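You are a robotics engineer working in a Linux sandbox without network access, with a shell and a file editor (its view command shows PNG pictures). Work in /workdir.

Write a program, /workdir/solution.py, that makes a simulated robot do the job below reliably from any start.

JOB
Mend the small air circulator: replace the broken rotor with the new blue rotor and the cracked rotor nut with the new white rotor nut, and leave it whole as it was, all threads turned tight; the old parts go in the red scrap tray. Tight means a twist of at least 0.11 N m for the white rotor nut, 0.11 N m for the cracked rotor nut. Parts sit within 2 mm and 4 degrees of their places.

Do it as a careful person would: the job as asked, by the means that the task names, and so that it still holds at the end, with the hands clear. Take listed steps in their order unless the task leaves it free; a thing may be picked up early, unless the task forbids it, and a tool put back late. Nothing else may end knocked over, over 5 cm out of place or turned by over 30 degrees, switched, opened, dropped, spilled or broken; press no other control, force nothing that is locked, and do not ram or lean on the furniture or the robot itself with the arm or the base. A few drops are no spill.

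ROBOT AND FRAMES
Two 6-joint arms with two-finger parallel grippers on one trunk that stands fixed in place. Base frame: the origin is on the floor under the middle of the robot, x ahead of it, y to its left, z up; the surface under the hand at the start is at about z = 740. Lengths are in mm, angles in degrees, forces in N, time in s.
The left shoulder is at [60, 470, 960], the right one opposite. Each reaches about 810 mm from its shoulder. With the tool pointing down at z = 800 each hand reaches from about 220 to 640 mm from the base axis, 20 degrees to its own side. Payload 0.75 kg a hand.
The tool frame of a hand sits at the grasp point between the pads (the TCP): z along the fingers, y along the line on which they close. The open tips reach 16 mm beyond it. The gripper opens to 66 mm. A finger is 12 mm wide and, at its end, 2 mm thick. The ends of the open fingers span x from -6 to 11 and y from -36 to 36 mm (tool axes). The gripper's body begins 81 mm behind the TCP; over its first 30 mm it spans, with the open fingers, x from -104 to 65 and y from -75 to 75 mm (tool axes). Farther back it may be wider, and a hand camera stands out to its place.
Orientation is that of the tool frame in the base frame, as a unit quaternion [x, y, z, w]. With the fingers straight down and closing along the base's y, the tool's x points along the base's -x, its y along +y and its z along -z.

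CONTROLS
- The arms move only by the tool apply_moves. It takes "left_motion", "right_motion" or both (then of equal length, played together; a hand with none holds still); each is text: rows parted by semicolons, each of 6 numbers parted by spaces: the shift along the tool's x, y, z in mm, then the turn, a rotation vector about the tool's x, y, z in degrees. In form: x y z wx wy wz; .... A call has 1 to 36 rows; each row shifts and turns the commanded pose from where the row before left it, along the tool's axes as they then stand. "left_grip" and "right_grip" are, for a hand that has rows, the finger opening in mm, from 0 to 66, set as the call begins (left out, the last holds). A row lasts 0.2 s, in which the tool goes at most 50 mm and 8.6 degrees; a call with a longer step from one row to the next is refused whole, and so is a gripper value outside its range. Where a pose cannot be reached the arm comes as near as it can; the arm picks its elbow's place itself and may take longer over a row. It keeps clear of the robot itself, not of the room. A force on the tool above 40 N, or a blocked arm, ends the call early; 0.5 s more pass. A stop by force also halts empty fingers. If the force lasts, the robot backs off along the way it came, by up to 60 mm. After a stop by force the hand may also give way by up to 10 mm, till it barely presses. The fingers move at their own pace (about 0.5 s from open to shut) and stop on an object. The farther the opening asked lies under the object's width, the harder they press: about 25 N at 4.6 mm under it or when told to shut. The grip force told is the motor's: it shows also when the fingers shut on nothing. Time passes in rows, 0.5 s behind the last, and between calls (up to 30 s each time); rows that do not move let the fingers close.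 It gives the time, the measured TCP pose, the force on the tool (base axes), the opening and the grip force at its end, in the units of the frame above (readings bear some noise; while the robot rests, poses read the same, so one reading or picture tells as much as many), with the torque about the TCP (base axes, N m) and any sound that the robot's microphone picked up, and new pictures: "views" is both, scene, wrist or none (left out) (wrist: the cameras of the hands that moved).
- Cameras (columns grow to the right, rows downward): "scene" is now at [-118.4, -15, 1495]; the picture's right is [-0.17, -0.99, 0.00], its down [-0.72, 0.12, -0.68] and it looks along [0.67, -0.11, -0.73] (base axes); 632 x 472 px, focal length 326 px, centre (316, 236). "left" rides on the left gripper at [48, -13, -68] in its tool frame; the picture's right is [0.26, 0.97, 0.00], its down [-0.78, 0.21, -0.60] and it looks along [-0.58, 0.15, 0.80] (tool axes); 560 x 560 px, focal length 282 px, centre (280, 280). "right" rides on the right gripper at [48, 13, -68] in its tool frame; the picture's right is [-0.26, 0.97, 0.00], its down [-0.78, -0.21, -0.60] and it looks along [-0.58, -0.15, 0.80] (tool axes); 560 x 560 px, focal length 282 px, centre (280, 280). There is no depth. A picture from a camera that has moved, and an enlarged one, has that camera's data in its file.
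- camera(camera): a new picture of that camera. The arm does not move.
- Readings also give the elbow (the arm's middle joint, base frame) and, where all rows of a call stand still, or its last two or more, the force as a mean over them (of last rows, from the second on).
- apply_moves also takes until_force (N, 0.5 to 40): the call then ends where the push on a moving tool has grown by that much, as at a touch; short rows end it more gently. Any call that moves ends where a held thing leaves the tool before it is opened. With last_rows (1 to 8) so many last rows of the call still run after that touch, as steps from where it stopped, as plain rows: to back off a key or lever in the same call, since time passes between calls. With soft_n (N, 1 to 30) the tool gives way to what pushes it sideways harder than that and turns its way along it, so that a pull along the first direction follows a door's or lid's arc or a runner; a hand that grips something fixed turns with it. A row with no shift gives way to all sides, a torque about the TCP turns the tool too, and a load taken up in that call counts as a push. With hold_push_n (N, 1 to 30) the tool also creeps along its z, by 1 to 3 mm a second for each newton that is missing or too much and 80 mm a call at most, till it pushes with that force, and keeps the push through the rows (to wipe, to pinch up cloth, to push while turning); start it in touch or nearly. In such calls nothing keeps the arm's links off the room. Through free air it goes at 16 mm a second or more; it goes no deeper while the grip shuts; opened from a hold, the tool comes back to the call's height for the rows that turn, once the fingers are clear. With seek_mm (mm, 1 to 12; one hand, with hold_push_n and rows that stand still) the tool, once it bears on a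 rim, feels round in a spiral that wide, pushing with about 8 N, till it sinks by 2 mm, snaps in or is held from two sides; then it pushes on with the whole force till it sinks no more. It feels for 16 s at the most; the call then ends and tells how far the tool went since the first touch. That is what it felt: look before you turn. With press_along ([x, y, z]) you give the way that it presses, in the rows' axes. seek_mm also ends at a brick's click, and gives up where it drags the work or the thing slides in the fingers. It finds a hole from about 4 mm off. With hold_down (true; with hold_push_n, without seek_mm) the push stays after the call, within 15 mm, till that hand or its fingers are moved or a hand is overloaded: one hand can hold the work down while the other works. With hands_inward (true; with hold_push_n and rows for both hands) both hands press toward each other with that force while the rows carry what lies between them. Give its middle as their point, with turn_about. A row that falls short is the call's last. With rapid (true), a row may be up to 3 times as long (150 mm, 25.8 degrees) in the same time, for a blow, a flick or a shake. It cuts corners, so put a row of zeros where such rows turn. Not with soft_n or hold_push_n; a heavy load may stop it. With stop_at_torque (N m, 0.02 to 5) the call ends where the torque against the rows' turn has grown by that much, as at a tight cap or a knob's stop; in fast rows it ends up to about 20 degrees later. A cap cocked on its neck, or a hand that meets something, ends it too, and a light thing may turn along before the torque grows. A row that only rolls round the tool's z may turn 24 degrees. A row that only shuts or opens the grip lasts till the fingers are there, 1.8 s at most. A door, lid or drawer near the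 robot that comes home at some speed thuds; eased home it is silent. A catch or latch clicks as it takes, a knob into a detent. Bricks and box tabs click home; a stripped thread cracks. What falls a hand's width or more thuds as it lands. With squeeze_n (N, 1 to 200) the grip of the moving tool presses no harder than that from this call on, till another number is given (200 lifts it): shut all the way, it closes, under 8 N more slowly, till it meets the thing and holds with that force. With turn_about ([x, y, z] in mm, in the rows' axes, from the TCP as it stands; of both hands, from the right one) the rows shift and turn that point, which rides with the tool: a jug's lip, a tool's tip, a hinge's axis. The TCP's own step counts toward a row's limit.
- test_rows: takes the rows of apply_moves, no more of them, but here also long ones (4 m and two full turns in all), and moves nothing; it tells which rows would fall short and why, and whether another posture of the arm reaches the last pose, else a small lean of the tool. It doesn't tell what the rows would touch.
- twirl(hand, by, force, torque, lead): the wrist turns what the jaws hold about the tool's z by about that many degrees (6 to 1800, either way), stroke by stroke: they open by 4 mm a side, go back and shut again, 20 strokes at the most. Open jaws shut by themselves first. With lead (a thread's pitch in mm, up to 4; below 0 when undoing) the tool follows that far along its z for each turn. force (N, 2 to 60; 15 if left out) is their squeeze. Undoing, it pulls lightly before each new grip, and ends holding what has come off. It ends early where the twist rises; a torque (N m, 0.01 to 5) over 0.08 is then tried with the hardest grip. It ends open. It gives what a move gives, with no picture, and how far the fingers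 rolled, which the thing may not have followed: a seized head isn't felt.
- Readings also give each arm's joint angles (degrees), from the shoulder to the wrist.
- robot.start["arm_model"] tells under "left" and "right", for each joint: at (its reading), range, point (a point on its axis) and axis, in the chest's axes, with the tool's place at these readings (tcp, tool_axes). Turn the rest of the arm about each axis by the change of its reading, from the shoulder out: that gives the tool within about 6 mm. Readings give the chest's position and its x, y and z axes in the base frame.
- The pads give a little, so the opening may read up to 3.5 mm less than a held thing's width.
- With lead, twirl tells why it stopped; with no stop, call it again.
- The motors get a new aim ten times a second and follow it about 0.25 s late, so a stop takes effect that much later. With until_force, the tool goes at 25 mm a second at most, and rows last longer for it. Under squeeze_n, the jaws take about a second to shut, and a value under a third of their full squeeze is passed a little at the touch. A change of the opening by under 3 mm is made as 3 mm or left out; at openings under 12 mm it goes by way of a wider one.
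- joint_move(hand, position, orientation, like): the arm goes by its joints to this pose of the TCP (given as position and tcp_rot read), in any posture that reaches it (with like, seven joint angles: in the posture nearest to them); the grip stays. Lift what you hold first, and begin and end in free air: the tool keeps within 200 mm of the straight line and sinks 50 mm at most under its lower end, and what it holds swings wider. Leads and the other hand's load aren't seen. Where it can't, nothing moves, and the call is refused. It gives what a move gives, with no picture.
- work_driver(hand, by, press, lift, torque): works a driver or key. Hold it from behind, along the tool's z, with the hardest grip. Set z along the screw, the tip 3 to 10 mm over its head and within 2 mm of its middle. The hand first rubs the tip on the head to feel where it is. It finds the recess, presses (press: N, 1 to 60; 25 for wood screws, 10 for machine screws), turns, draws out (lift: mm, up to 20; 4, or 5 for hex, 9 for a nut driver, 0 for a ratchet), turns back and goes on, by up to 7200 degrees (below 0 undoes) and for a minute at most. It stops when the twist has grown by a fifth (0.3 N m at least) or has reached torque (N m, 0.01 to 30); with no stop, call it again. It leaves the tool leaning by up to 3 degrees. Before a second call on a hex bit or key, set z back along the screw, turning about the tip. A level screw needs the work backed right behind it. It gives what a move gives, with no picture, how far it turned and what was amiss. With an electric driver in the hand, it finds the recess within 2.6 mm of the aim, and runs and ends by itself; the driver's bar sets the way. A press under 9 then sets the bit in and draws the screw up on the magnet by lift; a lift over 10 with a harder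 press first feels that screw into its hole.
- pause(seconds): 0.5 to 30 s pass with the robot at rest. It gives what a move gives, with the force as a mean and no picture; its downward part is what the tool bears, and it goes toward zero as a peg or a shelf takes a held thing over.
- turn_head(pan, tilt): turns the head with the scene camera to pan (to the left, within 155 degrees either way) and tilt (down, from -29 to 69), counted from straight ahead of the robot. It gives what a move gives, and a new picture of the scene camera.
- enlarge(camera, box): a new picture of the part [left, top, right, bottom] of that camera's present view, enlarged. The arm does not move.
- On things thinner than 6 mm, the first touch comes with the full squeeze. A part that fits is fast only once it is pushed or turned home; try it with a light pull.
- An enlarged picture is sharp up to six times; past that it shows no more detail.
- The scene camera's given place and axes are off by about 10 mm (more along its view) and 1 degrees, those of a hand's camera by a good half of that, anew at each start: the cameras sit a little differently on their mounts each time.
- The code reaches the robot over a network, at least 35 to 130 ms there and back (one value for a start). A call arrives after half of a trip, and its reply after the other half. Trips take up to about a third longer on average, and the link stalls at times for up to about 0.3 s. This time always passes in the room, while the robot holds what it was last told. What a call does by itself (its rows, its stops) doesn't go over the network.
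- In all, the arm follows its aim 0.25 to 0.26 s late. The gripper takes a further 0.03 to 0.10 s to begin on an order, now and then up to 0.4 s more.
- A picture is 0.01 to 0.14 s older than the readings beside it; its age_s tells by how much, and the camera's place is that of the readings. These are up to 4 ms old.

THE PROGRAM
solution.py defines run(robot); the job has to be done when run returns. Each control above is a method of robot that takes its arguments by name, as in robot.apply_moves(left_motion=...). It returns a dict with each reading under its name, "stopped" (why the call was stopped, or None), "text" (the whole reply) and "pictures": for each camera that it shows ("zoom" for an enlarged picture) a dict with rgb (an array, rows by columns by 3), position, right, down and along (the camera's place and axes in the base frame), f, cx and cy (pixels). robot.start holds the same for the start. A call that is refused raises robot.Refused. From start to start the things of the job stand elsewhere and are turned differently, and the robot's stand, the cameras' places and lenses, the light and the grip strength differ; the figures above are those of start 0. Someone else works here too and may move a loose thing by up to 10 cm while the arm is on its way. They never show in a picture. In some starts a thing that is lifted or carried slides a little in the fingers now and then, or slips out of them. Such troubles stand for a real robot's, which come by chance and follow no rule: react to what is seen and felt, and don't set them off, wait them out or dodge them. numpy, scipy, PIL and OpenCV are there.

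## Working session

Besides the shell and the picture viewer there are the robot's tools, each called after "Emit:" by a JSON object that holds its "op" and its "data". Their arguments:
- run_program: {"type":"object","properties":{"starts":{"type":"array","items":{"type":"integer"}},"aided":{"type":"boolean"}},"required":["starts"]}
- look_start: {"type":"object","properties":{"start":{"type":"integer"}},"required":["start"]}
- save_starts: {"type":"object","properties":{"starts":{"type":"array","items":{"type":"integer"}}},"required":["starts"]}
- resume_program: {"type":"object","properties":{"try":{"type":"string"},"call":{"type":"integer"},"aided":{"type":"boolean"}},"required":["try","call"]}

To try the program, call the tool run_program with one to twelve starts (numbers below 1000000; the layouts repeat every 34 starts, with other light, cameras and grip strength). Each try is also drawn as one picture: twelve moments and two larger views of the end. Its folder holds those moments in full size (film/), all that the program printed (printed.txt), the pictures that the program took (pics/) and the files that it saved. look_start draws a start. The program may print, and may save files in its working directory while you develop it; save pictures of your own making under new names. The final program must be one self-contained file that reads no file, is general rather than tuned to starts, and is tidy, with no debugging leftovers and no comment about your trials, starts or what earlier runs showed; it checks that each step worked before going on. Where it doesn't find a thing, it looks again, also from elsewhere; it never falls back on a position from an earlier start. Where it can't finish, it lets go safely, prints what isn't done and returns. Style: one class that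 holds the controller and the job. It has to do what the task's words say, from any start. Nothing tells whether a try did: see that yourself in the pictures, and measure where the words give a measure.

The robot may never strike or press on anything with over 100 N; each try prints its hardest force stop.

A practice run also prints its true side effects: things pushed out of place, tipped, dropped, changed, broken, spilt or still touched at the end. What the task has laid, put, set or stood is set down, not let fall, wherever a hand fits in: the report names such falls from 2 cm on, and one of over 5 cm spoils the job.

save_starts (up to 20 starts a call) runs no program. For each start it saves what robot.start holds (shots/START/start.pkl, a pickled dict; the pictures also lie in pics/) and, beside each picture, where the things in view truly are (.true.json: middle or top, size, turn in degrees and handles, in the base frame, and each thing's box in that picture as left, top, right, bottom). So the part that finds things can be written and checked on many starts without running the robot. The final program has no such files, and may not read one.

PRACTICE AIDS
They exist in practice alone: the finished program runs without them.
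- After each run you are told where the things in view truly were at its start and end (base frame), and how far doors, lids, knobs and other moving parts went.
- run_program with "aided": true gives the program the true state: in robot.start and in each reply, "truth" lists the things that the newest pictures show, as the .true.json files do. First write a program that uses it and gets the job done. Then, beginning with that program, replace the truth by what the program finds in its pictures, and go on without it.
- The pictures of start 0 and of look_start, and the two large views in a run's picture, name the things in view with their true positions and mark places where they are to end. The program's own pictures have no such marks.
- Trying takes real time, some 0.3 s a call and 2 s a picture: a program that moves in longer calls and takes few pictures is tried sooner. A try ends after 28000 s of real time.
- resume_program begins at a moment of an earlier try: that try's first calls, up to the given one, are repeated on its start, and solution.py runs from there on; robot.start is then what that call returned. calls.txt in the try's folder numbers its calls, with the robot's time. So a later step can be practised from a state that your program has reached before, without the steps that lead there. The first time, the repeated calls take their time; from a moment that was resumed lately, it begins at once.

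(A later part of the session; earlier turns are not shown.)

```bash
cd /workdir && ls && wc -l src/* && cat mk.sh && cat src/head* src/motion*
```

```text
__pycache__
dev
f.sh
mk.sh
mont.py
old
pics
runs
shots
show.sh
solution.py
src
src_v1
src_v2
src_v3
src_v4
src_v5
start0
sum.sh
  231 src/head.py
  537 src/job.py
  299 src/motion.py
  293 src/parts.py
  320 src/vision.py
 1680 total
#!/bin/bash
# mk.sh experiment : build a development solution.py
cd /workdir; cat src/head.py src/motion.py src/vision.py src/parts.py $(ls src/job.py 2>/dev/null) dev/tail.py dev/res.py dev/$1.py > solution.py; python3 -m py_compile solution.py
"""Mend the small air circulator: exchange its rotor and rotor nut, and close it again.

Places are given in the work frame: its origin is on the parts board under the fan's
shaft, its axes run along the board's edges. Each arm is calibrated against the fan
with its own camera, and every part is measured in the hand before it is fitted.
"""
from contextlib import suppress
from functools import partial
from types import SimpleNamespace

import cv2
import numpy as np
from numpy.linalg import inv, norm
from scipy.spatial.transform import Rotation

# The arms: the six joints in use, their friction and sag (degrees) and stiffness (N mm / degree).
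JOINTS = [0, 1, 3, 4, 5, 6]
FRICTION = np.array([0.25, 0.55, 0.55, 0.1, 0.15, 0.25])
SAG = np.array([0, -0.92, -0.6, 0, 0, 0])
SAG_PER_REACH = np.array([0, -0.0027, -0.0005, 0, 0, 0])
STIFFNESS = np.array([750, 4600, 3950, 180, 650, 180])
# Calibration: the camera on the hand (6), the joint offsets (6) and the arm's mount (6).
FIT_SPREAD = np.array([6, 6, 6, 0.7, 0.7, 0.7, 1, 1, 1, 3, 3, 3, 18, 18, 8, 1, 1, 1])
VIEW_NOISE = np.array([0.2, 0.2, 0.2, 0.06, 0.06, 0.06])
BOARD_HEIGHT = 749
HOVER = 35
UP = np.array([0.0, 0.0, 1.0])

# Colours, as weights on the white-balanced red, green and blue, and on the redness regardless of shade.
WHITE = np.array([1, 1, 1, 0]) / 3
DARK = -WHITE
ORANGE = np.array([1.0, 0, -1, 0])
BLUE = -ORANGE
TEAL = np.array([-1.0, 1, 0, 0])
YELLOW = np.array([0, 1.0, -1, 0])
RED = np.array([0, 0, 0, 1.0])
ANY = np.zeros(4)

# The hand, in the tool's frame: one finger's edges and hull (from its pad), and corners of the body.
FINGER_EDGES = np.array([[[8.35, 1.18, 15.88], [13.77, 11.19, -9.43]],
                         [[5.95, 0.35, 16.42], [-1.98, 0.12, 15.69]],
                         [[-1.5, 0.16, 15.85], [-15.85, 3.72, -27.81]]])
FINGER_HULL = np.array([[-3, -0.3, 17.5], [9.5, -0.3, 17.5], [10, 4, 17.5], [-24, 4, -50], [27, 6, -50],
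                        [27, 55, -45], [-24, 55, -45]])
FINGER_CORNERS = np.array([[11, 3, 16], [-6, 3, 16], [14, 12, -10], [20, 25, -35], [-18, 25, -35]])
BODY_CORNERS = np.array([[x, y, -81] for x in (-30, -10, 10, 30) for y in (35, 55, 75)]
                        + [[x, y, -81] for x in (-65, -85, -106) for y in (8, 25)])
CAMERA_CORNERS = np.array([[x, y, z] for x in (-11, 11) for y in (-11, 11) for z in (0, -18)])

# The work place. Bulk is given as upright cylinders: x, y, radius, top.
BOARD = np.array([[-183.8, -308.8], [143.8, 438.8]])
HOLDERS = np.array([[-130.0, -185, 0], [-130, -245, 0]])
TRAY, TRAY_FLOOR = (129, 80), 4
GUARD_REST = np.array([-20.0, -420, -9])
LUGS = np.array([[0.0, -92, 0], [0, 92, 0]])
FAN_BULK = np.array([[0, 0, 83, 101], [0, -92, 12, 108], [0, 92, 12, 108], [-90, 0, 12, 85], [90, 0, 12, 85]])

THREAD_PITCH, THREAD_LENGTH, TIGHT = 1.0, 6.1, 0.11
STROKE = 135

# Outlooks for calibrating: the place looked at, heading from the arm's bearing, lean, distance.
RIGHT_OUTLOOKS = [(60 * UP, 0, 20, 200), (60 * UP, 70, 20, 150), (60 * UP, -70, 20, 150),
                  (136 * UP, -70, 5, 55), (136 * UP, 70, 5, 55), (136 * UP, 0, 30, 55),
                  (HOLDERS[1], 0, 5, 55), (HOLDERS[1], 70, 0, 55), (HOLDERS[1], -70, 0, 55)]
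LEFT_OUTLOOKS = [(np.array([-60, 100, 60.0]), 0, 20, 200), (60 * UP, 0, 35, 200), (np.array([-60, 100, 60.0]), 40, 15, 150),
                 (136 * UP, 0, 45, 60)]

# Turned parts, as (radius, height) over their foot, and the corners of one rotor blade.
PIN = [(1.56, 0), (2.82, 2.1), (2.82, 11), (7, 11), (7, 21.3), (8.5, 21.3), (8.5, 23), (5, 24.5)]
NUT = [(12.6, 0), (12.6, 12.9), (10, 16.3), (4, 17.8)]
BLADE = np.array([[u, v, 9.1 + 0.33 * v] for u, v in
                  [(24, -10.1), (46.3, -18.6), (60, -10.75), (62.5, 7.7), (51, 22.3), (24, 12.2)]])


def frame(position=(0, 0, 0), rotation=np.eye(3)):
    pose = np.eye(4)
    pose[:3, :3] = rotation
    pose[:3, 3] = position
    return pose


def spin(degrees):
    return cv2.Rodrigues(np.radians(np.asarray(degrees, float)))[0]


def nudge(step):
    """The pose for a shift in mm and a rotation vector in degrees."""
    return frame(step[:3], spin(step[3:6]))


def step_of(pose):
    return np.r_[pose[:3, 3], Rotation.from_matrix(pose[:3, :3]).as_rotvec(degrees=True)]


def carry(pose, points):
    return np.asarray(points, float) @ pose[:3, :3].T + pose[:3, 3]


def bearing(vector):
    return np.degrees(np.arctan2(vector[1], vector[0]))


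def along(heading):
    return np.array([np.cos(np.radians(heading)), np.sin(np.radians(heading)), 0])


def aim(position, heading, lean=0):
    """A tool pose with the fingers down, leaning and looking toward the heading."""
    return frame(position, spin([0, 0, heading]) @ spin([0, -lean, 0]) @ np.diag([-1.0, 1, -1]))


def shifted(pose, shift):
    return frame(shift) @ pose


def upright(place, turn=0):
    return frame(place, spin(turn * UP))


def turn_of(pose):
    return bearing(pose[:3, 0])


def wrapped(angle):
    return (angle + 180) % 360 - 180


def mirrored(points):
    return np.vstack([points, points * [1, -1, 1]])


def slopes(function, x):
    """The value of a function and its numerical Jacobian."""
    value = function(x)
    return value, np.array([(function(x + 1e-3 * unit) - value) / 1e-3 for unit in np.eye(len(x))]).T


def contrast(inner, outer, colours):
    """By how much the inner samples have more of these colours; for ANY, by how much they differ at all."""
    change = inner - outer
    return np.where(colours.any(-1), (change * colours).sum(-1), norm(change * (1.7 * WHITE + 1.5 * RED), axis=-1))


# An outline has one row for each edge point: place, tangent, outward direction, colour inside.
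def ring(centre, radius, colour, count=32):
    angles = np.arange(count) * 2 * np.pi / count
    out = np.c_[np.cos(angles), np.sin(angles), np.zeros(count)]
    return np.c_[centre + radius * out, np.cross(UP, out), out, np.tile(colour, (count, 1))]


def edge(start, end, out, colour, count):
    start, end = np.asarray(start, float), np.asarray(end, float)
    places = start + np.outer((np.arange(count) + 0.5) / count, end - start)
    return np.c_[places, np.tile(np.r_[(end - start) / norm(end - start), out, colour], (count, 1))]


def rectangle(centre, halves, colour, count):
    rows = []
    for k in range(4):
        out = along(90 * k)
        middle, side = centre + out * halves[k % 2], np.cross(UP, out) * halves[1 - k % 2] * 0.82
        rows.append(edge(middle - side, middle + side, out, colour, count))
    return np.vstack(rows)


def placed(pose, outline):
    rotation = pose[:3, :3].T
    return np.c_[carry(pose, outline[:, :3]), outline[:, 3:6] @ rotation, outline[:, 6:9] @ rotation, outline[:, 9:]]


def far_side(outline, eye):
    return outline[((outline[:, :3] - eye) * outline[:, 6:9]).sum(1) > 0]


def silhouette(profile, colour, eye):
    """The outline of an upright turned part as seen from the eye."""
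    profile = np.array(profile, float)
    rows = [ring(UP * height, radius, colour, int(16 + 2 * radius)) for radius, height in profile]
    for (r0, z0), (r1, z1) in zip(profile, profile[1:]):
        cosine = (r0 + (r1 - r0) * (eye[2] - z0) / max(z1 - z0, 1e-3)) / max(norm(eye[:2]), 1e-3)
        for side in (1, -1) if z1 - z0 > 2 and abs(cosine) < 0.98 else ():
            out = along(bearing(eye) + side * np.degrees(np.arccos(cosine)))
            rows.append(edge(out * r0 + UP * z0, out * r1 + UP * z1, out, colour, int(z1 - z0)))
    rows = np.vstack(rows)
    heights = np.union1d(profile[:, 1], np.arange(profile[0, 1], profile[-1, 1], 0.5))
    rays = rows[:, :3] - eye
    crossings = eye[:2] + rays[:, None, :2] * ((heights - eye[2]) / rays[:, 2:])[..., None]
    return rows[(norm(crossings, axis=2) > np.interp(heights, profile[:, 1], profile[:, 0]) - 0.03).all(1)]


def rotor_outline(colour, eye):
    """Five blades, less what the hub hides of them, and the bore."""
    blade = np.vstack([edge(a, b, np.cross(b - a, UP) / norm(b - a), colour, int(norm(b - a) / 3.5))
                       for a, b in zip(BLADE, BLADE[1:])])
    rows = np.vstack([placed(upright(0, 72 * k), blade) for k in range(5)])
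    rays = rows[:, :3] - eye
    rows = rows[norm(eye[:2] + rays[:, :2] * (28 - eye[2]) / rays[:, 2:], axis=1) > 19]
    return np.vstack([rows, ring(28 * UP, 3.05, DARK - 0.5 * colour, 24)])


def rim_outline(height, bore, reach=101):
    """The outer edge of the fan's or the guard's rim, with the ends and holes of both lugs."""
    rim = ring(height * UP, 82, WHITE, 120)
    rows = [rim[np.abs(rim[:, 0]) > 14]]
    for lug in LUGS:
        end = lug * reach / 92 + height * UP
        rows += [ring(lug + height * UP, bore, DARK, 20), edge(end - [7, 0, 0], end + [7, 0, 0], lug / 92, WHITE, 5)]
    return np.vstack(rows)


def tray_outline(eye):
    return rectangle(14 * UP, TRAY, RED, 20)


class Setback(Exception):
    """A step of the job did not work."""


class Mender:
    """The controller of both arms, and the job."""

    def __init__(self, robot):
        self.robot = robot
        self.now = robot.start
        self.origin = np.array([0.0, 0.0, BOARD_HEIGHT])
        self.arms = [self.make_arm("left", 1), self.make_arm("right", -1)]
        self.left, self.right = self.arms
        self.greys, self.head_error, self.twists = {}, np.eye(4), []
        self.stop = ""
        self.make_parts()

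    # ------------------------------------------------------------------ kinematics

    def make_arm(self, name, side):
        model = self.now["arm_model"][name]
        axes, points = np.array(model["axis"])[JOINTS], np.array(model["point"])[JOINTS]
        shoulder = np.r_[points[0, :2], points[1, 2]]
        tool_axes = Rotation.from_matrix(np.transpose(model["tool_axes"])).as_matrix()
        lens = Rotation.from_euler("ZYX", [90 - side * 14.87, 0, -36.62], degrees=True).as_matrix()
        arm = SimpleNamespace(
            name=name, side=side, at=np.array(model["at"])[JOINTS], limits=np.array(model["range"])[JOINTS],
            axes=axes / norm(axes, axis=1)[:, None], points=points - shoulder,
            shoulder=shoulder + np.round(self.now["chest position"]),
            tool=frame(model["tcp"] - shoulder, tool_axes), lens=frame([47.7, -side * 13.5, -68.4], lens),
            fit=np.zeros(18), doubt=np.diag(FIT_SPREAD ** 2), views=[], sag=SAG.copy(), friction=FRICTION.copy(),
            wound=0, held=None, in_step=False)
        self.read_arm(arm)
        arm.command = self.aim_for(arm, arm.q)
        return arm

    @staticmethod
    def forward(arm, q, jacobian=False):
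        """The tool's pose from the shoulder; on request also its change for each degree of a joint."""
        pose, axes, points = np.eye(4), [], []
        for axis, point, turn in zip(arm.axes, arm.points, q - arm.at):
            axes.append(pose[:3, :3] @ axis)
            points.append(carry(pose, point))
            rotation = spin(axis * turn)
            pose = pose @ frame(point - rotation @ point, rotation)
        pose = pose @ arm.tool
        if jacobian:
            return pose, np.vstack([np.radians(np.cross(axes, pose[:3, 3] - points)).T, np.transpose(axes)])
        return pose

    def inverse(self, arm, goal, q):
        for _ in range(40):
            pose, jacobian = self.forward(arm, q, True)
            error = np.r_[goal[:3, 3] - pose[:3, 3], step_of(goal @ inv(pose))[3:]]
            change = np.linalg.solve(jacobian, error)
            largest = np.abs(change).max()
            q = q + change * min(1, 15 / (largest + 1e-9))
            q[2] = max(q[2], 12)
            if largest < 0.01:
                return q
        return None

    def read_arm(self, arm):
        """Take the joints from the last reply; the tool's position refines their rounded readings."""
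        angles = np.array(self.now[arm.name + "_joint angles"])[JOINTS]
        pose, jacobian = self.forward(arm, angles, True)
        miss = self.now[arm.name + "_position"] - arm.shoulder - pose[:3, 3]
        arm.q = angles + jacobian[:3].T @ np.linalg.solve(jacobian[:3] @ jacobian[:3].T + 3 * np.eye(3), miss)
        arm.gap = self.now[arm.name + "_finger_gap"]

    def mount(self, arm, fit=None):
        return frame(arm.shoulder - self.origin) @ nudge((arm.fit if fit is None else fit)[12:])

    def tool(self, arm, q=None, fit=None):
        """Where the tool truly is, in the work frame."""
        q, fit = arm.q if q is None else q, arm.fit if fit is None else fit
        return self.mount(arm, fit) @ self.forward(arm, q + fit[6:12])

    @staticmethod
    def lens(arm, fit):
        return shifted(arm.lens, fit[:3]) @ frame(rotation=spin(fit[3:6]))

    def other(self, arm):
        return self.left if arm is self.right else self.right

    def azimuth(self, arm, place):
        return bearing(place - self.mount(arm)[:3, 3])

    def joints_for(self, arm, pose, spare=0):
        """The joint angles that put the tool at this pose, or None where the arm can't reach so far beyond it."""
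        goal = inv(self.mount(arm)) @ pose
        wrist = carry(goal, [0, 0, -200])
        if not 190 + spare < norm(wrist) < 596 - spare:
            return None
        q = np.array([bearing(wrist) * arm.axes[0, 2], 15, 80, 0, 70, 0])
        q[5] = bearing(self.forward(arm, q)[:3, :3].T @ goal[:3, 0]) * np.sign(arm.axes[5] @ arm.tool[:3, 2])
        q = self.inverse(arm, goal, q)
        if q is None:
            return None
        q = q - arm.fit[6:12]
        return q if (q > arm.limits[:, 0] + 4).all() and (q < arm.limits[:, 1] - 4).all() else None

    # ------------------------------------------------------------------ moving

    def call(self, control, **arguments):
        try:
            reply = getattr(self.robot, control)(**arguments)
        except self.robot.Refused as refusal:
            raise Setback("the robot refused a call (%s)" % refusal)
        if "left_position" in reply:
            self.now = reply
            for arm in self.arms:
                self.read_arm(arm)
        for sound in (reply.get("heard") or "").split(", "):
            if sound in ("pop", "snap"):
                self.hear_catch(sound == "snap")
        return reply

    def hear_catch(self, latched):
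        """A pin's catch was heard: that of the pin at the right hand, else it is unknown which."""
        near = [pin for pin in self.pins if norm((self.seat_of(pin) - self.tool(self.right)[:3, 3])[:2]) < 30]
        for pin in near or [pin for pin in self.pins if pin.latched != latched]:
            pin.latched = latched if near else None

    def aim_for(self, arm, q):
        """The command under which the soft joints would rest at these angles, friction aside."""
        return q + arm.sag + SAG_PER_REACH * (norm(self.forward(arm, q)[:2, 3]) - 450)

    def at_ease(self, arm):
        """The command that neither presses nor moves a joint; the present one where that is near enough."""
        present, neutral = arm.command - arm.wound, self.aim_for(arm, arm.q)
        return np.where(np.abs(present - neutral) < [0.08, 0.15, 0.25, 0.4, 0.15, 0.4], present, neutral)

    def play(self, arm, commands, grip=None, **options):
        """Command these joint angles, one a row. Tells whether all rows ran."""
        if grip is not None:
            options[arm.name + "_grip"] = float(grip)
        for first in range(0, len(commands), 36):
            batch = commands[first:first + 36]
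            poses = [self.forward(arm, q) for q in [arm.command, *batch]]
            rows = [" ".join("%.3f" % v for v in step_of(inv(a) @ b)) for a, b in zip(poses, poses[1:])]
            stopped = self.call("apply_moves", **{arm.name + "_motion": ";".join(rows)}, **options)["stopped"]
            arm.command, self.stop = batch[-1], stopped or ""
            if stopped:
                arm.command, arm.wound, arm.in_step = arm.q, 0, False
            if arm.held and (arm.gap < arm.held.width - 4 or "left the tool" in self.stop):
                self.lose(arm)
            if stopped:
                return False
        return True

    def regain_command(self, arm):
        """Rows only add up, and a stop loses their count; in free air, command an absolute pose again."""
        if not arm.in_step or not arm.held:
            pose = shifted(self.forward(arm, arm.command), arm.shoulder)
            with suppress(Setback):
                self.call("joint_move", hand=arm.name, position=pose[:3, 3].tolist(),
                          orientation=Rotation.from_matrix(pose[:3, :3]).as_quat().tolist(),
                          like=list(self.now[arm.name + "_joint angles"]))
                arm.in_step = True

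    def move(self, arm, pose, pace=22, free=True, **options):
        """Go straight to the pose, leading each joint by its sag and friction. Pace is in mm a row."""
        goal = self.joints_for(arm, pose)
        if goal is None:
            raise Setback("the %s arm can't reach a place it needs" % arm.name)
        start, end = self.forward(arm, arm.q)[:3, 3], self.forward(arm, goal)[:3, 3]
        length, turn = norm(end - start), np.abs(goal - arm.q).max()
        count = int(max(2, np.sqrt(length * 12 / pace), length / pace, turn / 4) + 0.99)
        path = [arm.q]
        for share in (1 - np.cos(np.pi * np.arange(1, count + 1) / count)) / 2:
            blend = arm.q + share * (goal - arm.q)
            q = self.inverse(arm, frame(start + share * (end - start), self.forward(arm, blend)[:3, :3]), blend)
            path.append(blend if q is None else q)
        return self.follow(arm, path, free, **options)

    def follow(self, arm, path, free=False, wound=0, **options):
        """Run through these joint angles. In free air, learn the arm's sag from where it ends."""
        lead = np.clip(arm.command - arm.wound - self.aim_for(arm, arm.q), -arm.friction, arm.friction)
        commands, arm.wound = [], wound
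        for before, q in zip(path, path[1:]):
            lead = np.clip(lead + 8 * (q - before), -arm.friction, arm.friction)
            commands.append(self.aim_for(arm, q) + lead + wound)
        if not self.play(arm, self.spaced(arm, commands, 3 if options.get("rapid") else 1), **options):
            return False
        if free and arm.in_step:
            sure = np.abs(lead) >= arm.friction
            arm.sag = arm.sag + 0.6 * sure * np.clip(path[-1] - arm.q, -0.8, 0.8) * [0, 1, 1, 0, 0, 0]
        return True

    def spaced(self, arm, commands, haste=1):
        """Put in further rows wherever a step would be too long for one, and two in which the arm comes to rest."""
        rows, last = [], arm.command
        for q in commands:
            step = step_of(inv(self.forward(arm, last)) @ self.forward(arm, q))
            rows.extend(np.linspace(last, q, int(max(norm(step[:3]) / 42, norm(step[3:]) / 7.5) / haste) + 2)[1:])
            last = q
        return rows + [last, last]

    def travel(self, arm, pose, **options):
        """Rise to a safe height, cross over, and come down to the pose."""
        here = self.tool(arm)
        height = (140 if self.guard.state == "fitted" else 118) + 22 + (arm.held.grip + 16 if arm.held else 16)
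        if norm((pose - here)[:2, 3]) < 25 and abs(wrapped(turn_of(pose) - turn_of(here))) < 20:
            height = min(height, max(here[2, 3], pose[2, 3]))
        if here[2, 3] < height - 8:
            self.move(arm, self.raised(arm, here, height), free=False)
        self.regain_command(arm)
        stops = [self.raised(arm, pose, height), pose] if pose[2, 3] < height - 8 else [pose]
        if not all(self.move(arm, stop, **options) for stop in stops):
            raise Setback("the %s arm was stopped on its way" % arm.name)

    def rise(self, arm, distance, **options):
        here = self.tool(arm)
        self.move(arm, self.raised(arm, here, here[2, 3] + distance), free=False, **options)

    def raised(self, arm, pose, height):
        """The pose brought to this height, leaning outward as far as the reach needs."""
        place = np.r_[pose[:2, 3], height]
        hinge = along(self.azimuth(arm, place) - 90)
        for lean in range(0, 41, 2):
            high = frame(place, spin(hinge * lean) @ pose[:3, :3])
            if self.joints_for(arm, high, 4) is not None:
                break
        return high

    def levers(self, arm, point):
        """How far a point on the tool goes for a degree of each joint."""
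        pose, jacobian = self.forward(arm, arm.q + arm.fit[6:12], True)
        swing = np.radians(np.cross(jacobian[3:].T, pose[:3, :3] @ point)).T
        return self.mount(arm)[:3, :3] @ (jacobian[:3] + swing)

    def winding(self, arm, point, push):
        """How far each joint's command must lead for the point to push down with this force."""
        return -push * np.degrees(self.levers(arm, point)[2]) / STIFFNESS

    def creep(self, arm, point, goal, push=0):
        """One fine step of a point on the tool, by waist, shoulder and wrist alone.

        The other joints stay stuck in their friction, so they add no error. Gives the change asked of each joint.
        """
        change = np.zeros(6)
        used = [0, 1, 4]
        change[used] = np.linalg.solve(self.levers(arm, point)[:, used], goal - carry(self.tool(arm), point))
        change *= np.abs(change) > [0.025, 0.06, 1, 1, 0.08, 1]
        command = np.where(change, self.aim_for(arm, arm.q + change) + np.sign(change) * arm.friction, self.at_ease(arm))
        arm.wound = self.winding(arm, point, push)
        self.play(arm, self.spaced(arm, [command + arm.wound]))
        return change

    def slant(self, arm, point):
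        """The way that a point on the tool goes as the shoulder alone lifts it by a millimetre."""
        lever = self.levers(arm, point)[:, 1]
        return lever / lever[2]

    def settle(self, arm, point, goal, slack=0.6, tries=10):
        """Bring a point on the tool to the goal in free air, learning what it takes to move each joint either way.

        A small miss in height is left, if the shoulder alone would lead from there to the goal. Gives the miss.
        """
        for attempt in range(tries + 1):
            miss = carry(self.tool(arm), point) - goal
            left = self.slant(arm, point) * miss[2] * (abs(miss[2]) < 1.4)
            if norm(miss - left) < slack or attempt == tries:
                return miss
            before = arm.q
            asked = self.creep(arm, point, goal + left)
            way, drift = np.sign(asked), (arm.q - before)[2]
            short = way * (before + asked - arm.q)
            short = np.clip(np.where(short > 0.8 * np.abs(asked), np.maximum(short, 0.1), short), -0.5, 0.5)
            arm.sag = arm.sag + 0.35 * short * way
            arm.sag[2] -= (drift + 0.3 * FRICTION[2] * np.sign(drift)) * (abs(drift) > 0.08)
            arm.friction = np.clip(arm.friction + 0.35 * short * [1, 0, 0, 0, 1, 0], FRICTION / 2, FRICTION + 0.3)

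    def lower(self, arm, point, level, force, way=UP):
        """Lower a point on the tool to this level in short steps, unless it bears with this force first.

        The shoulder makes each step, and the wrist keeps to the way. Gives the height reached.
        """
        push, idle = 0, 1.5
        start = place = carry(self.tool(arm), point)
        for _ in range(24):
            step = min(place[2] - level, 2)
            if step < 0.6 or push > force + 4:
                break
            self.creep(arm, point, start + (place - start)[2] * way - step * self.slant(arm, point), push)
            before, place = place, carry(self.tool(arm), point)
            short, borne = step - (before - place)[2], self.now[arm.name + "_wrist_force"][2]
            if short < 0.3 * step:
                idle = min(idle, borne)
            elif short > 0.6 * step and borne > idle + force:
                break
            push += 0.7 * short * max(1, force / 6 * (short > 0))
        return place[2]

    def stir(self, arm, point, radius):
        """Bring a point on the tool twice round a small circle and back, while the hand rolls a little to and fro."""
        phases = np.linspace(0, 4 * np.pi, 35)
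        reach = radius / norm(self.levers(arm, point)[:2], axis=0).clip(1)
        ways = np.c_[np.sin(phases), 0 * phases, 0 * phases, 0 * phases, np.cos(phases), 0.35 * np.sin(2.5 * phases)]
        self.relax(arm)
        self.follow(arm, list(arm.q + ways * reach * np.minimum(1, 3 * np.sin(phases / 4))[:, None]))

    def set_grip(self, arm, opening, **options):
        self.play(arm, [arm.command], grip=opening, **options)

    def relax(self, arm):
        """Stop pressing: command the pose that the arm has."""
        command, arm.wound = self.at_ease(arm), 0
        self.play(arm, self.spaced(arm, [command]))

    def park(self, arm):
        pose = aim(arm.shoulder - self.origin + [260, 0, 30], 0)
        if norm((self.tool(arm) - pose)[:3, 3]) > 40:
            self.travel(arm, pose)
```

```bash
cd /workdir && cat src/vision.py
```

```text
    # ------------------------------------------------------------------ seeing

    def picture(self, camera, box=None):
        """A new white-balanced picture, in which the board's grey is about one."""
        if box is None:
            shot = self.call("camera", camera=camera)["pictures"][camera]
        else:
            shot = self.call("enlarge", camera=camera, box=[int(v) for v in box])["pictures"]["zoom"]
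        return self.develop(camera, shot)

    def develop(self, camera, shot):
        image = cv2.GaussianBlur(shot["rgb"].astype(np.float32), (0, 0), 0.7)
        if camera not in self.greys:
            pixels = image[::4, ::4].reshape(-1, 3)
            level = pixels.mean(1)
            pixels = pixels[(level > 60) & (level < 215)]
            tint = np.ptp(pixels, axis=1) / pixels.mean(1)
            self.greys[camera] = np.median(pixels[tint <= np.percentile(tint, 30)], axis=0)
        axes = Rotation.from_matrix(np.transpose([shot["right"], shot["down"], shot["along"]])).as_matrix()
        return SimpleNamespace(image=image / self.greys[camera], focal=shot["f"], camera=camera,
                               centre=np.array([shot["cx"], shot["cy"]]), size=np.array(image.shape[1::-1]),
                               pose=frame(shot["position"] - self.origin, axes),
                               hidden=np.zeros(image.shape[:2], np.uint8))

    def hide(self, view, points):
        """Leave out of the view all that lies behind the hull of these points, given in the camera's frame."""
        points = np.c_[points[:, :2], np.maximum(points[:, 2], 5)]
        cv2.fillConvexPoly(view.hidden, cv2.convexHull(self.project(view, points).astype(np.int32)), 1)

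    def look(self, arm, place=None):
        """A picture from the hand's camera, with its calibrated pose; round a given place, enlarged twice."""
        box = None
        if place is not None:
            ray = carry(inv(self.tool(arm) @ self.lens(arm, arm.fit)), place)
            middle = np.clip(ray[:2] / max(ray[2], 1) * 282 + 280, 140, 420).round()
            box = np.r_[middle - 140, middle + 140]
        return self.place_view(arm, self.picture(arm.name, box))

    def overview(self):
        """A picture of the whole work place from the head's camera, with its calibrated pose."""
        view = self.picture("scene", [96, 71, 536, 401])
        view.pose = view.pose @ self.head_error
        self.take_grey(view)
        return view

    def place_view(self, arm, view):
        lens = self.lens(arm, arm.fit)
        view.pose, view.q, view.hidden = self.tool(arm) @ lens, arm.q, 0 * view.hidden
        for side in (1, -1):
            self.hide(view, carry(inv(lens), (FINGER_HULL + [0, arm.gap / 2, 0]) * [1, side, 1]))
        return view

    @staticmethod
    def project(view, points):
        """Pixels for points given in the camera's frame."""
        return points[..., :2] / np.maximum(points[..., 2:], 1) * view.focal + view.centre

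    @staticmethod
    def sample(image, pixels):
        pixels = np.clip(pixels - 0.5, -9, 9999).astype(np.float32)
        colours = cv2.remap(image, pixels, None, cv2.INTER_LINEAR, borderMode=cv2.BORDER_REPLICATE)
        return np.dstack([colours, np.log((colours[..., 0] + 0.08) / (colours[..., 1] + 0.08))])

    def shown(self, view, pixels):
        """Which pixels lie in the picture and clear of the fingers."""
        inside = ((pixels > 3) & (pixels < view.size - 3)).all(-1)
        index = np.clip(pixels, 0, view.size - 1).astype(int)
        return inside & (view.hidden[index[..., 1], index[..., 0]] == 0)

    def take_grey(self, view):
        """Renew the white balance from the bare board, wherever the view shows enough of it."""
        x, y = np.meshgrid(np.arange(-165, 130, 8.0), np.arange(-290, 260, 8.0))
        pixels = self.project(view, carry(inv(view.pose), np.dstack([x, y, 0 * x])))
        colours = self.sample(view.image, pixels)[self.shown(view, pixels) & (np.hypot(x, y) > 130), :3]
        tints = np.log(colours + 0.02) - np.log(colours + 0.02).mean(1, keepdims=True)
        colours = colours[(np.abs(tints).max(1) < 0.2) & (colours.mean(1) > 0.5) & (colours.mean(1) < 1.5)]
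        if len(colours) > 150:
            grey = np.median(colours, axis=0)
            self.greys[view.camera] = self.greys[view.camera] * grey
            view.image = view.image / grey

    def level_view(self, view, centre, span, cell):
        """The view laid on a level grid around the centre: its colours, which of them are shown, and their places."""
        steps = np.arange(-int(span / cell), int(span / cell) + 1) * cell
        x, y = np.meshgrid(steps, steps)
        places = np.dstack([x, y, 0 * x]) + centre
        pixels = self.project(view, carry(inv(view.pose), places))
        return self.sample(view.image, pixels), self.shown(view, pixels), places

    def blob_map(self, view, colour, centre, radius, span, cell):
        """How well a level disc of this colour and size stands out, on a grid around the centre."""
        margin = int(3 * radius / cell)
        colours, shown, places = self.level_view(view, centre, span + margin * cell, cell)
        score = shown * (cv2.GaussianBlur(colours @ colour, (0, 0), 0.55 * radius / cell)
                         - cv2.GaussianBlur(colours @ colour, (0, 0), 1.4 * radius / cell))
        return score[margin:-margin, margin:-margin], places[margin:-margin, margin:-margin]

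    def tint_map(self, view, thing, centre, span):
        """How well a patch of the thing's tint stands out, however it may lie, on a grid around the centre."""
        colours, shown, places = self.level_view(view, centre + 0.7 * thing.height * UP, span, 2)
        red, green, blue = np.log(colours[..., :3] + 0.08).transpose(2, 0, 1)
        misses = np.dstack([red - green, blue - green, 0.6 * green]) - thing.tint
        likeness = np.exp(-(misses ** 2).sum(-1) / 0.03)
        return (cv2.GaussianBlur(likeness * shown, (0, 0), thing.patch / 4)
                - cv2.GaussianBlur(likeness, (0, 0), thing.patch)), places

    def scan(self, view, thing, pose, span, turns):
        """Try a thing's outline at shifts and turns round a pose. Gives the best score and its pose."""
        steps = np.arange(-(span // thing.pitch), span // thing.pitch + 1) * thing.pitch
        shifts = np.array([[x, y, 0] for x in steps for y in steps])
        best = (-1, pose)
        for turn in turns:
            turned = pose @ upright(0, turn)
            outline = placed(turned, thing.outline(carry(inv(turned), view.pose[:3, 3])))
            outline = outline[::len(outline) // 100 + 1]
            inner, outer = (self.project(view, carry(inv(view.pose), shifts[:, None] + outline[:, :3] + side))
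                            for side in (-thing.pitch * outline[:, 6:9], thing.pitch * outline[:, 6:9]))
            drops = contrast(self.sample(view.image, inner), self.sample(view.image, outer), outline[:, 9:])
            scores = (np.clip(drops / 0.25, -0.3, 1) * self.shown(view, inner) * self.shown(view, outer)).mean(1)
            scores -= abs(turn) * 2e-4
            if scores.max() > best[0]:
                best = (scores.max(), shifted(turned, shifts[scores.argmax()]))
        return best

    def find_edges(self, view, relative, outline, reach):
        """Search across each point of the outline for the place where its colour ends."""
        points = carry(relative, outline[:, :3])
        pixels = self.project(view, points)
        tangents, outs = (self.project(view, points + 0.01 * outline[:, k:k + 3] @ relative[:3, :3].T) - pixels
                          for k in (3, 6))
        normals = np.c_[-tangents[:, 1], tangents[:, 0]] / (norm(tangents, axis=1)[:, None] + 1e-12)
        normals *= np.sign((outs * normals).sum(1))[:, None]
        offsets = np.arange(-reach - 3, reach + 3.01, 0.5)
        colours = self.sample(view.image, pixels[:, None] + normals[:, None] * offsets[:, None])
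        drops = contrast(colours[:, 3:-9], colours[:, 9:-3], outline[:, None, 9:])
        falls = contrast(colours[:, :-2], colours[:, 2:], outline[:, None, 9:])
        best = (drops * (1 - 0.3 * (offsets[6:-6] / reach) ** 2)).argmax(1)
        window = best[:, None] + np.arange(2, 11)
        weights = np.maximum(np.take_along_axis(falls, window - 1, 1), 0) ** 2 + 1e-12
        found = pixels + normals * ((weights * offsets[window]).sum(1) / weights.sum(1))[:, None]
        visible = self.shown(view, pixels) & (points[:, 2] > 15)
        return found, normals, visible, visible & (drops.max(1) > 0.07) & self.shown(view, found)

    def match(self, view, relative, shape, spread, reach, start=None, grain=1):
        """Fit a shape's pose in the camera's frame to the edges in the view.

        The spread (deviations or a covariance, in the shape's frame) tells how sure the given pose is;
        reach and grain, in pixels, how far off its edges may lie at first and in the end.
        """
        prior = inv(spread if np.ndim(spread) == 2 else np.diag(np.square(spread)))
        step = np.zeros(6) if start is None else start
        reaches = [max(grain + 1, reach * 0.65 ** k) for k in range(int(np.log(max(reach / 2, 1)) / 0.43) + 3)]
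        for reach in reaches:
            outline = shape(inv(relative @ nudge(step))[:3, 3])
            found, normals, visible, good = self.find_edges(view, relative @ nudge(step), outline, reach)

            def misses(x):
                pixels = self.project(view, carry(relative @ nudge(x), outline[good, :3]))
                return ((pixels - found[good]) * normals[good]).sum(1)

            scale = max(grain / 2, reach / 5)
            for _ in range(4):
                miss, jacobian = slopes(misses, step)
                weights = 1 / (scale ** 2 + miss ** 2) / 3
                information = jacobian.T @ (jacobian * weights[:, None])
                step = step - np.linalg.solve(information + prior, jacobian.T @ (weights * miss) + prior @ step)
        pose = relative @ nudge(step)
        miss, jacobian = slopes(lambda x: misses(step_of(nudge(step) @ nudge(x))), np.zeros(6))
        weights = 1 / (scale ** 2 + miss ** 2) / 3
        hits = int((np.abs(miss) < grain).sum())
        return SimpleNamespace(pose=pose, hits=hits, share=hits / max(visible.sum(), 1), odds=step @ prior @ step,
                               information=jacobian.T @ (jacobian * weights[:, None]),
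                               gradient=jacobian.T @ (weights * miss))

    # ------------------------------------------------------------------ calibrating

    def seen_from(self, arm, q, fit):
        """The work frame in the camera's frame; without joint angles, the tool's frame in it."""
        lens = self.lens(arm, fit)
        return inv(lens if q is None else self.tool(arm, q, fit) @ lens)

    def expected(self, arm, q):
        """What seen_from gives with the present calibration, and the covariance of that."""
        relative = self.seen_from(arm, q, arm.fit)
        jacobian = slopes(lambda fit: step_of(inv(relative) @ self.seen_from(arm, q, fit)), arm.fit)[1]
        return relative, jacobian @ arm.doubt @ jacobian.T + self.view_noise(relative, q)

    @staticmethod
    def view_noise(relative, q):
        """The scatter that no calibration explains, as a covariance in the seen frame."""
        if q is None:
            return np.diag(np.square([0.4, 0.4, 0.4, 0.4, 0.4, 0.4]))
        ahead = relative.copy()
        ahead[2, 3] -= 80
        jacobian = slopes(lambda x: step_of(inv(ahead) @ nudge(x) @ ahead), np.zeros(6))[1]
        return jacobian @ np.diag(VIEW_NOISE ** 2) @ jacobian.T

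    def learn(self, arm, q, result):
        """Add a matched view to the arm's calibration, and fit the calibration to all views."""
        damping = inv(np.eye(6) + result.information @ self.view_noise(result.pose, q))
        arm.views.append((q, inv(result.pose), damping @ result.information, damping @ result.gradient))
        for _ in range(2):
            information, gradient = np.diag(FIT_SPREAD ** -2), arm.fit / FIT_SPREAD ** 2
            for q, back, weight, pull in arm.views:
                miss, jacobian = slopes(lambda fit: step_of(back @ self.seen_from(arm, q, fit)), arm.fit)
                information = information + jacobian.T @ weight @ jacobian
                gradient = gradient + jacobian.T @ (weight @ miss + pull)
            arm.doubt = inv(information)
            arm.fit = arm.fit - arm.doubt @ gradient

    def sight_fingers(self, arm, view):
        """Find the camera's place on the hand from the outline of the open fingers."""
        outline = np.vstack([
            edge(*(ends + [0, arm.gap / 2, 0]) * [1, side, 1], np.multiply(out, [1, side, 1]), DARK, count)
            for ends, out, count in zip(FINGER_EDGES, ([1, 1, 0], [0, -1, 1], [-1, -1, 0]), (20, 6, 30))
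            for side in (1, -1)])
        shade = SimpleNamespace(**vars(view))
        shade.image, shade.hidden = np.minimum(view.image, 0.75), 0 * view.hidden
        relative, spread = self.expected(arm, None)
        result = max((self.match(shade, relative, lambda eye: outline, spread, reach) for reach in (60, 35, 15)),
                     key=lambda result: result.hits)
        if result.share > 0.75:
            self.learn(arm, None, result)
        self.place_view(arm, view)

    def sight_scene(self, arm, view, share):
        """Match the closed fan and the board in a view from the hand, and learn from it if this share of them fits."""
        relative, spread = self.expected(arm, view.q)
        view.pose = inv(relative)
        marks = self.scene_outline(view.pose[:3, 3])[::5, :3]
        marks = marks[self.shown(view, self.project(view, carry(relative, marks)))]
        if len(marks) < 6:
            return False
        jacobian = slopes(lambda x: self.project(view, carry(relative @ nudge(x), marks)).ravel(), np.zeros(6))[1]
        blur = np.sqrt(np.percentile(((jacobian @ spread) * jacobian).sum(1), 80))
        start = self.first_guess(view, relative, spread) if blur > 3 and len(arm.views) < 3 else None
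        result = self.match(view, relative, self.scene_outline, 2 * spread, np.clip(3 * blur, 5, 12), start)
        if result.hits < 40 or result.share < share or result.odds > 25:
            return False
        self.learn(arm, view.q, result)
        return True

    @staticmethod
    def scene_outline(eye):
        """The edges of the board, the empty pin holders and the closed fan."""
        (x0, y0), (x1, y1) = BOARD
        rim = ring(104.2 * UP, 82, WHITE, 120)
        return np.vstack([
            edge([x1, y0, 0], [x1, y1, 0], [1, 0, 0], DARK, 75), edge([x0, y0, 0], [x1, y0, 0], [0, -1, 0], DARK, 33),
            edge([x0, y1, 0], [x1, y1, 0], [0, 1, 0], DARK, 33), rim[np.abs(rim[:, 0]) > 14],
            far_side(ring(134.2 * UP, 20.9, TEAL, 48), eye),
            *[ring(holder + 12 * UP, 3.3, DARK, 24) for holder in HOLDERS],
            *[rectangle(holder + 12 * UP, (11.06, 11.06), ORANGE + WHITE, 10) for holder in HOLDERS],
            *[far_side(ring(lug + 115.9 * UP, 8.5, ORANGE, 32), eye) for lug in LUGS]])

    def first_guess(self, view, relative, spread):
        """A first step toward the fan's pose in the view, from the coloured hub and pins."""
        marks, pixels = [], []
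        for colour, centre, radius in self.coloured_marks():
            score, places = self.blob_map(view, colour, centre, radius, 55, 1.5)
            best = np.unravel_index(score.argmax(), score.shape)
            if score[best] > 0.12:
                marks.append(centre)
                pixels.append(self.project(view, carry(relative, places[best])))
        step = np.zeros(6)
        for scale in (40, 20, 10, 5, 3, 3) if marks else ():
            miss, jacobian = slopes(
                lambda x: (self.project(view, carry(relative @ nudge(x), marks)) - pixels).ravel(), step)
            weights = np.repeat(1 / (1 + (norm(miss.reshape(-1, 2), axis=1) / scale) ** 2), 2) / 9
            step = step - np.linalg.solve(jacobian.T @ (jacobian * weights[:, None]) + inv(spread),
                                          jacobian.T @ (weights * miss) + inv(spread) @ step)
        return step

    @staticmethod
    def coloured_marks():
        return [(TEAL, 133 * UP, 21)] + [(ORANGE, lug + 114 * UP, 9) for lug in LUGS]

    def find_fan(self):
        """Find the fan with the head's camera and put the work frame there."""
        self.call("turn_head", pan=-8, tilt=50)
        view = self.picture("scene", [96, 71, 536, 401])
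        middle = np.array([480, -130, BOARD_HEIGHT]) - self.origin
        maps = [self.blob_map(view, colour, centre + middle, radius, 280, 3)
                for colour, centre, radius in self.coloured_marks()]
        score = np.prod([np.clip(score, 0, 0.4) for score, _ in maps], axis=0)
        best = np.unravel_index(score.argmax(), score.shape)
        if score[best] < 0.08 ** 3:
            raise Setback("the fan isn't seen")
        shift = maps[0][1][best] * [1, 1, 0]
        self.origin, view.pose = self.origin + shift, shifted(view.pose, -shift)
        result = self.match(view, inv(view.pose), self.scene_outline, [6, 6, 12, 1.2, 1.2, 1.2], 10)
        if result.share < 0.4:
            raise Setback("the fan's board isn't seen")
        self.head_error = inv(result.pose @ view.pose)

    def calibrate(self, arm, outlooks):
        """Look at the scene from these outlooks; a doubtful view waits till the clear ones have been learnt."""
        doubtful = []
        for place, turn, lean, distance in outlooks:
            self.travel(arm, self.outlook(arm, place, turn, lean, distance), grip=66)
            view = self.look(arm, place if distance < 80 else None)
            if distance >= 80:
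                self.take_grey(view)
            if not arm.views:
                self.sight_fingers(arm, view)
            if not self.sight_scene(arm, view, 0.72):
                doubtful.append(view)
        if sum(not self.sight_scene(arm, view, 0.5) for view in doubtful) > 0.4 * len(outlooks):
            arm.fit, arm.doubt, arm.views = np.zeros(18), np.diag(FIT_SPREAD ** 2), []
            raise Setback("the %s hand's camera doesn't see the fan as expected" % arm.name)

    def outlook(self, arm, place, turn, lean, distance):
        """A pose that points at the place from a distance, drawn back and leaning as far as the reach needs."""
        azimuth = self.azimuth(arm, place)
        for extra in range(60):
            pose = aim(place - 3 * extra * along(azimuth), azimuth + turn, lean + extra / 2) @ frame(-distance * UP)
            if self.joints_for(arm, pose) is not None:
                break
        return pose
```

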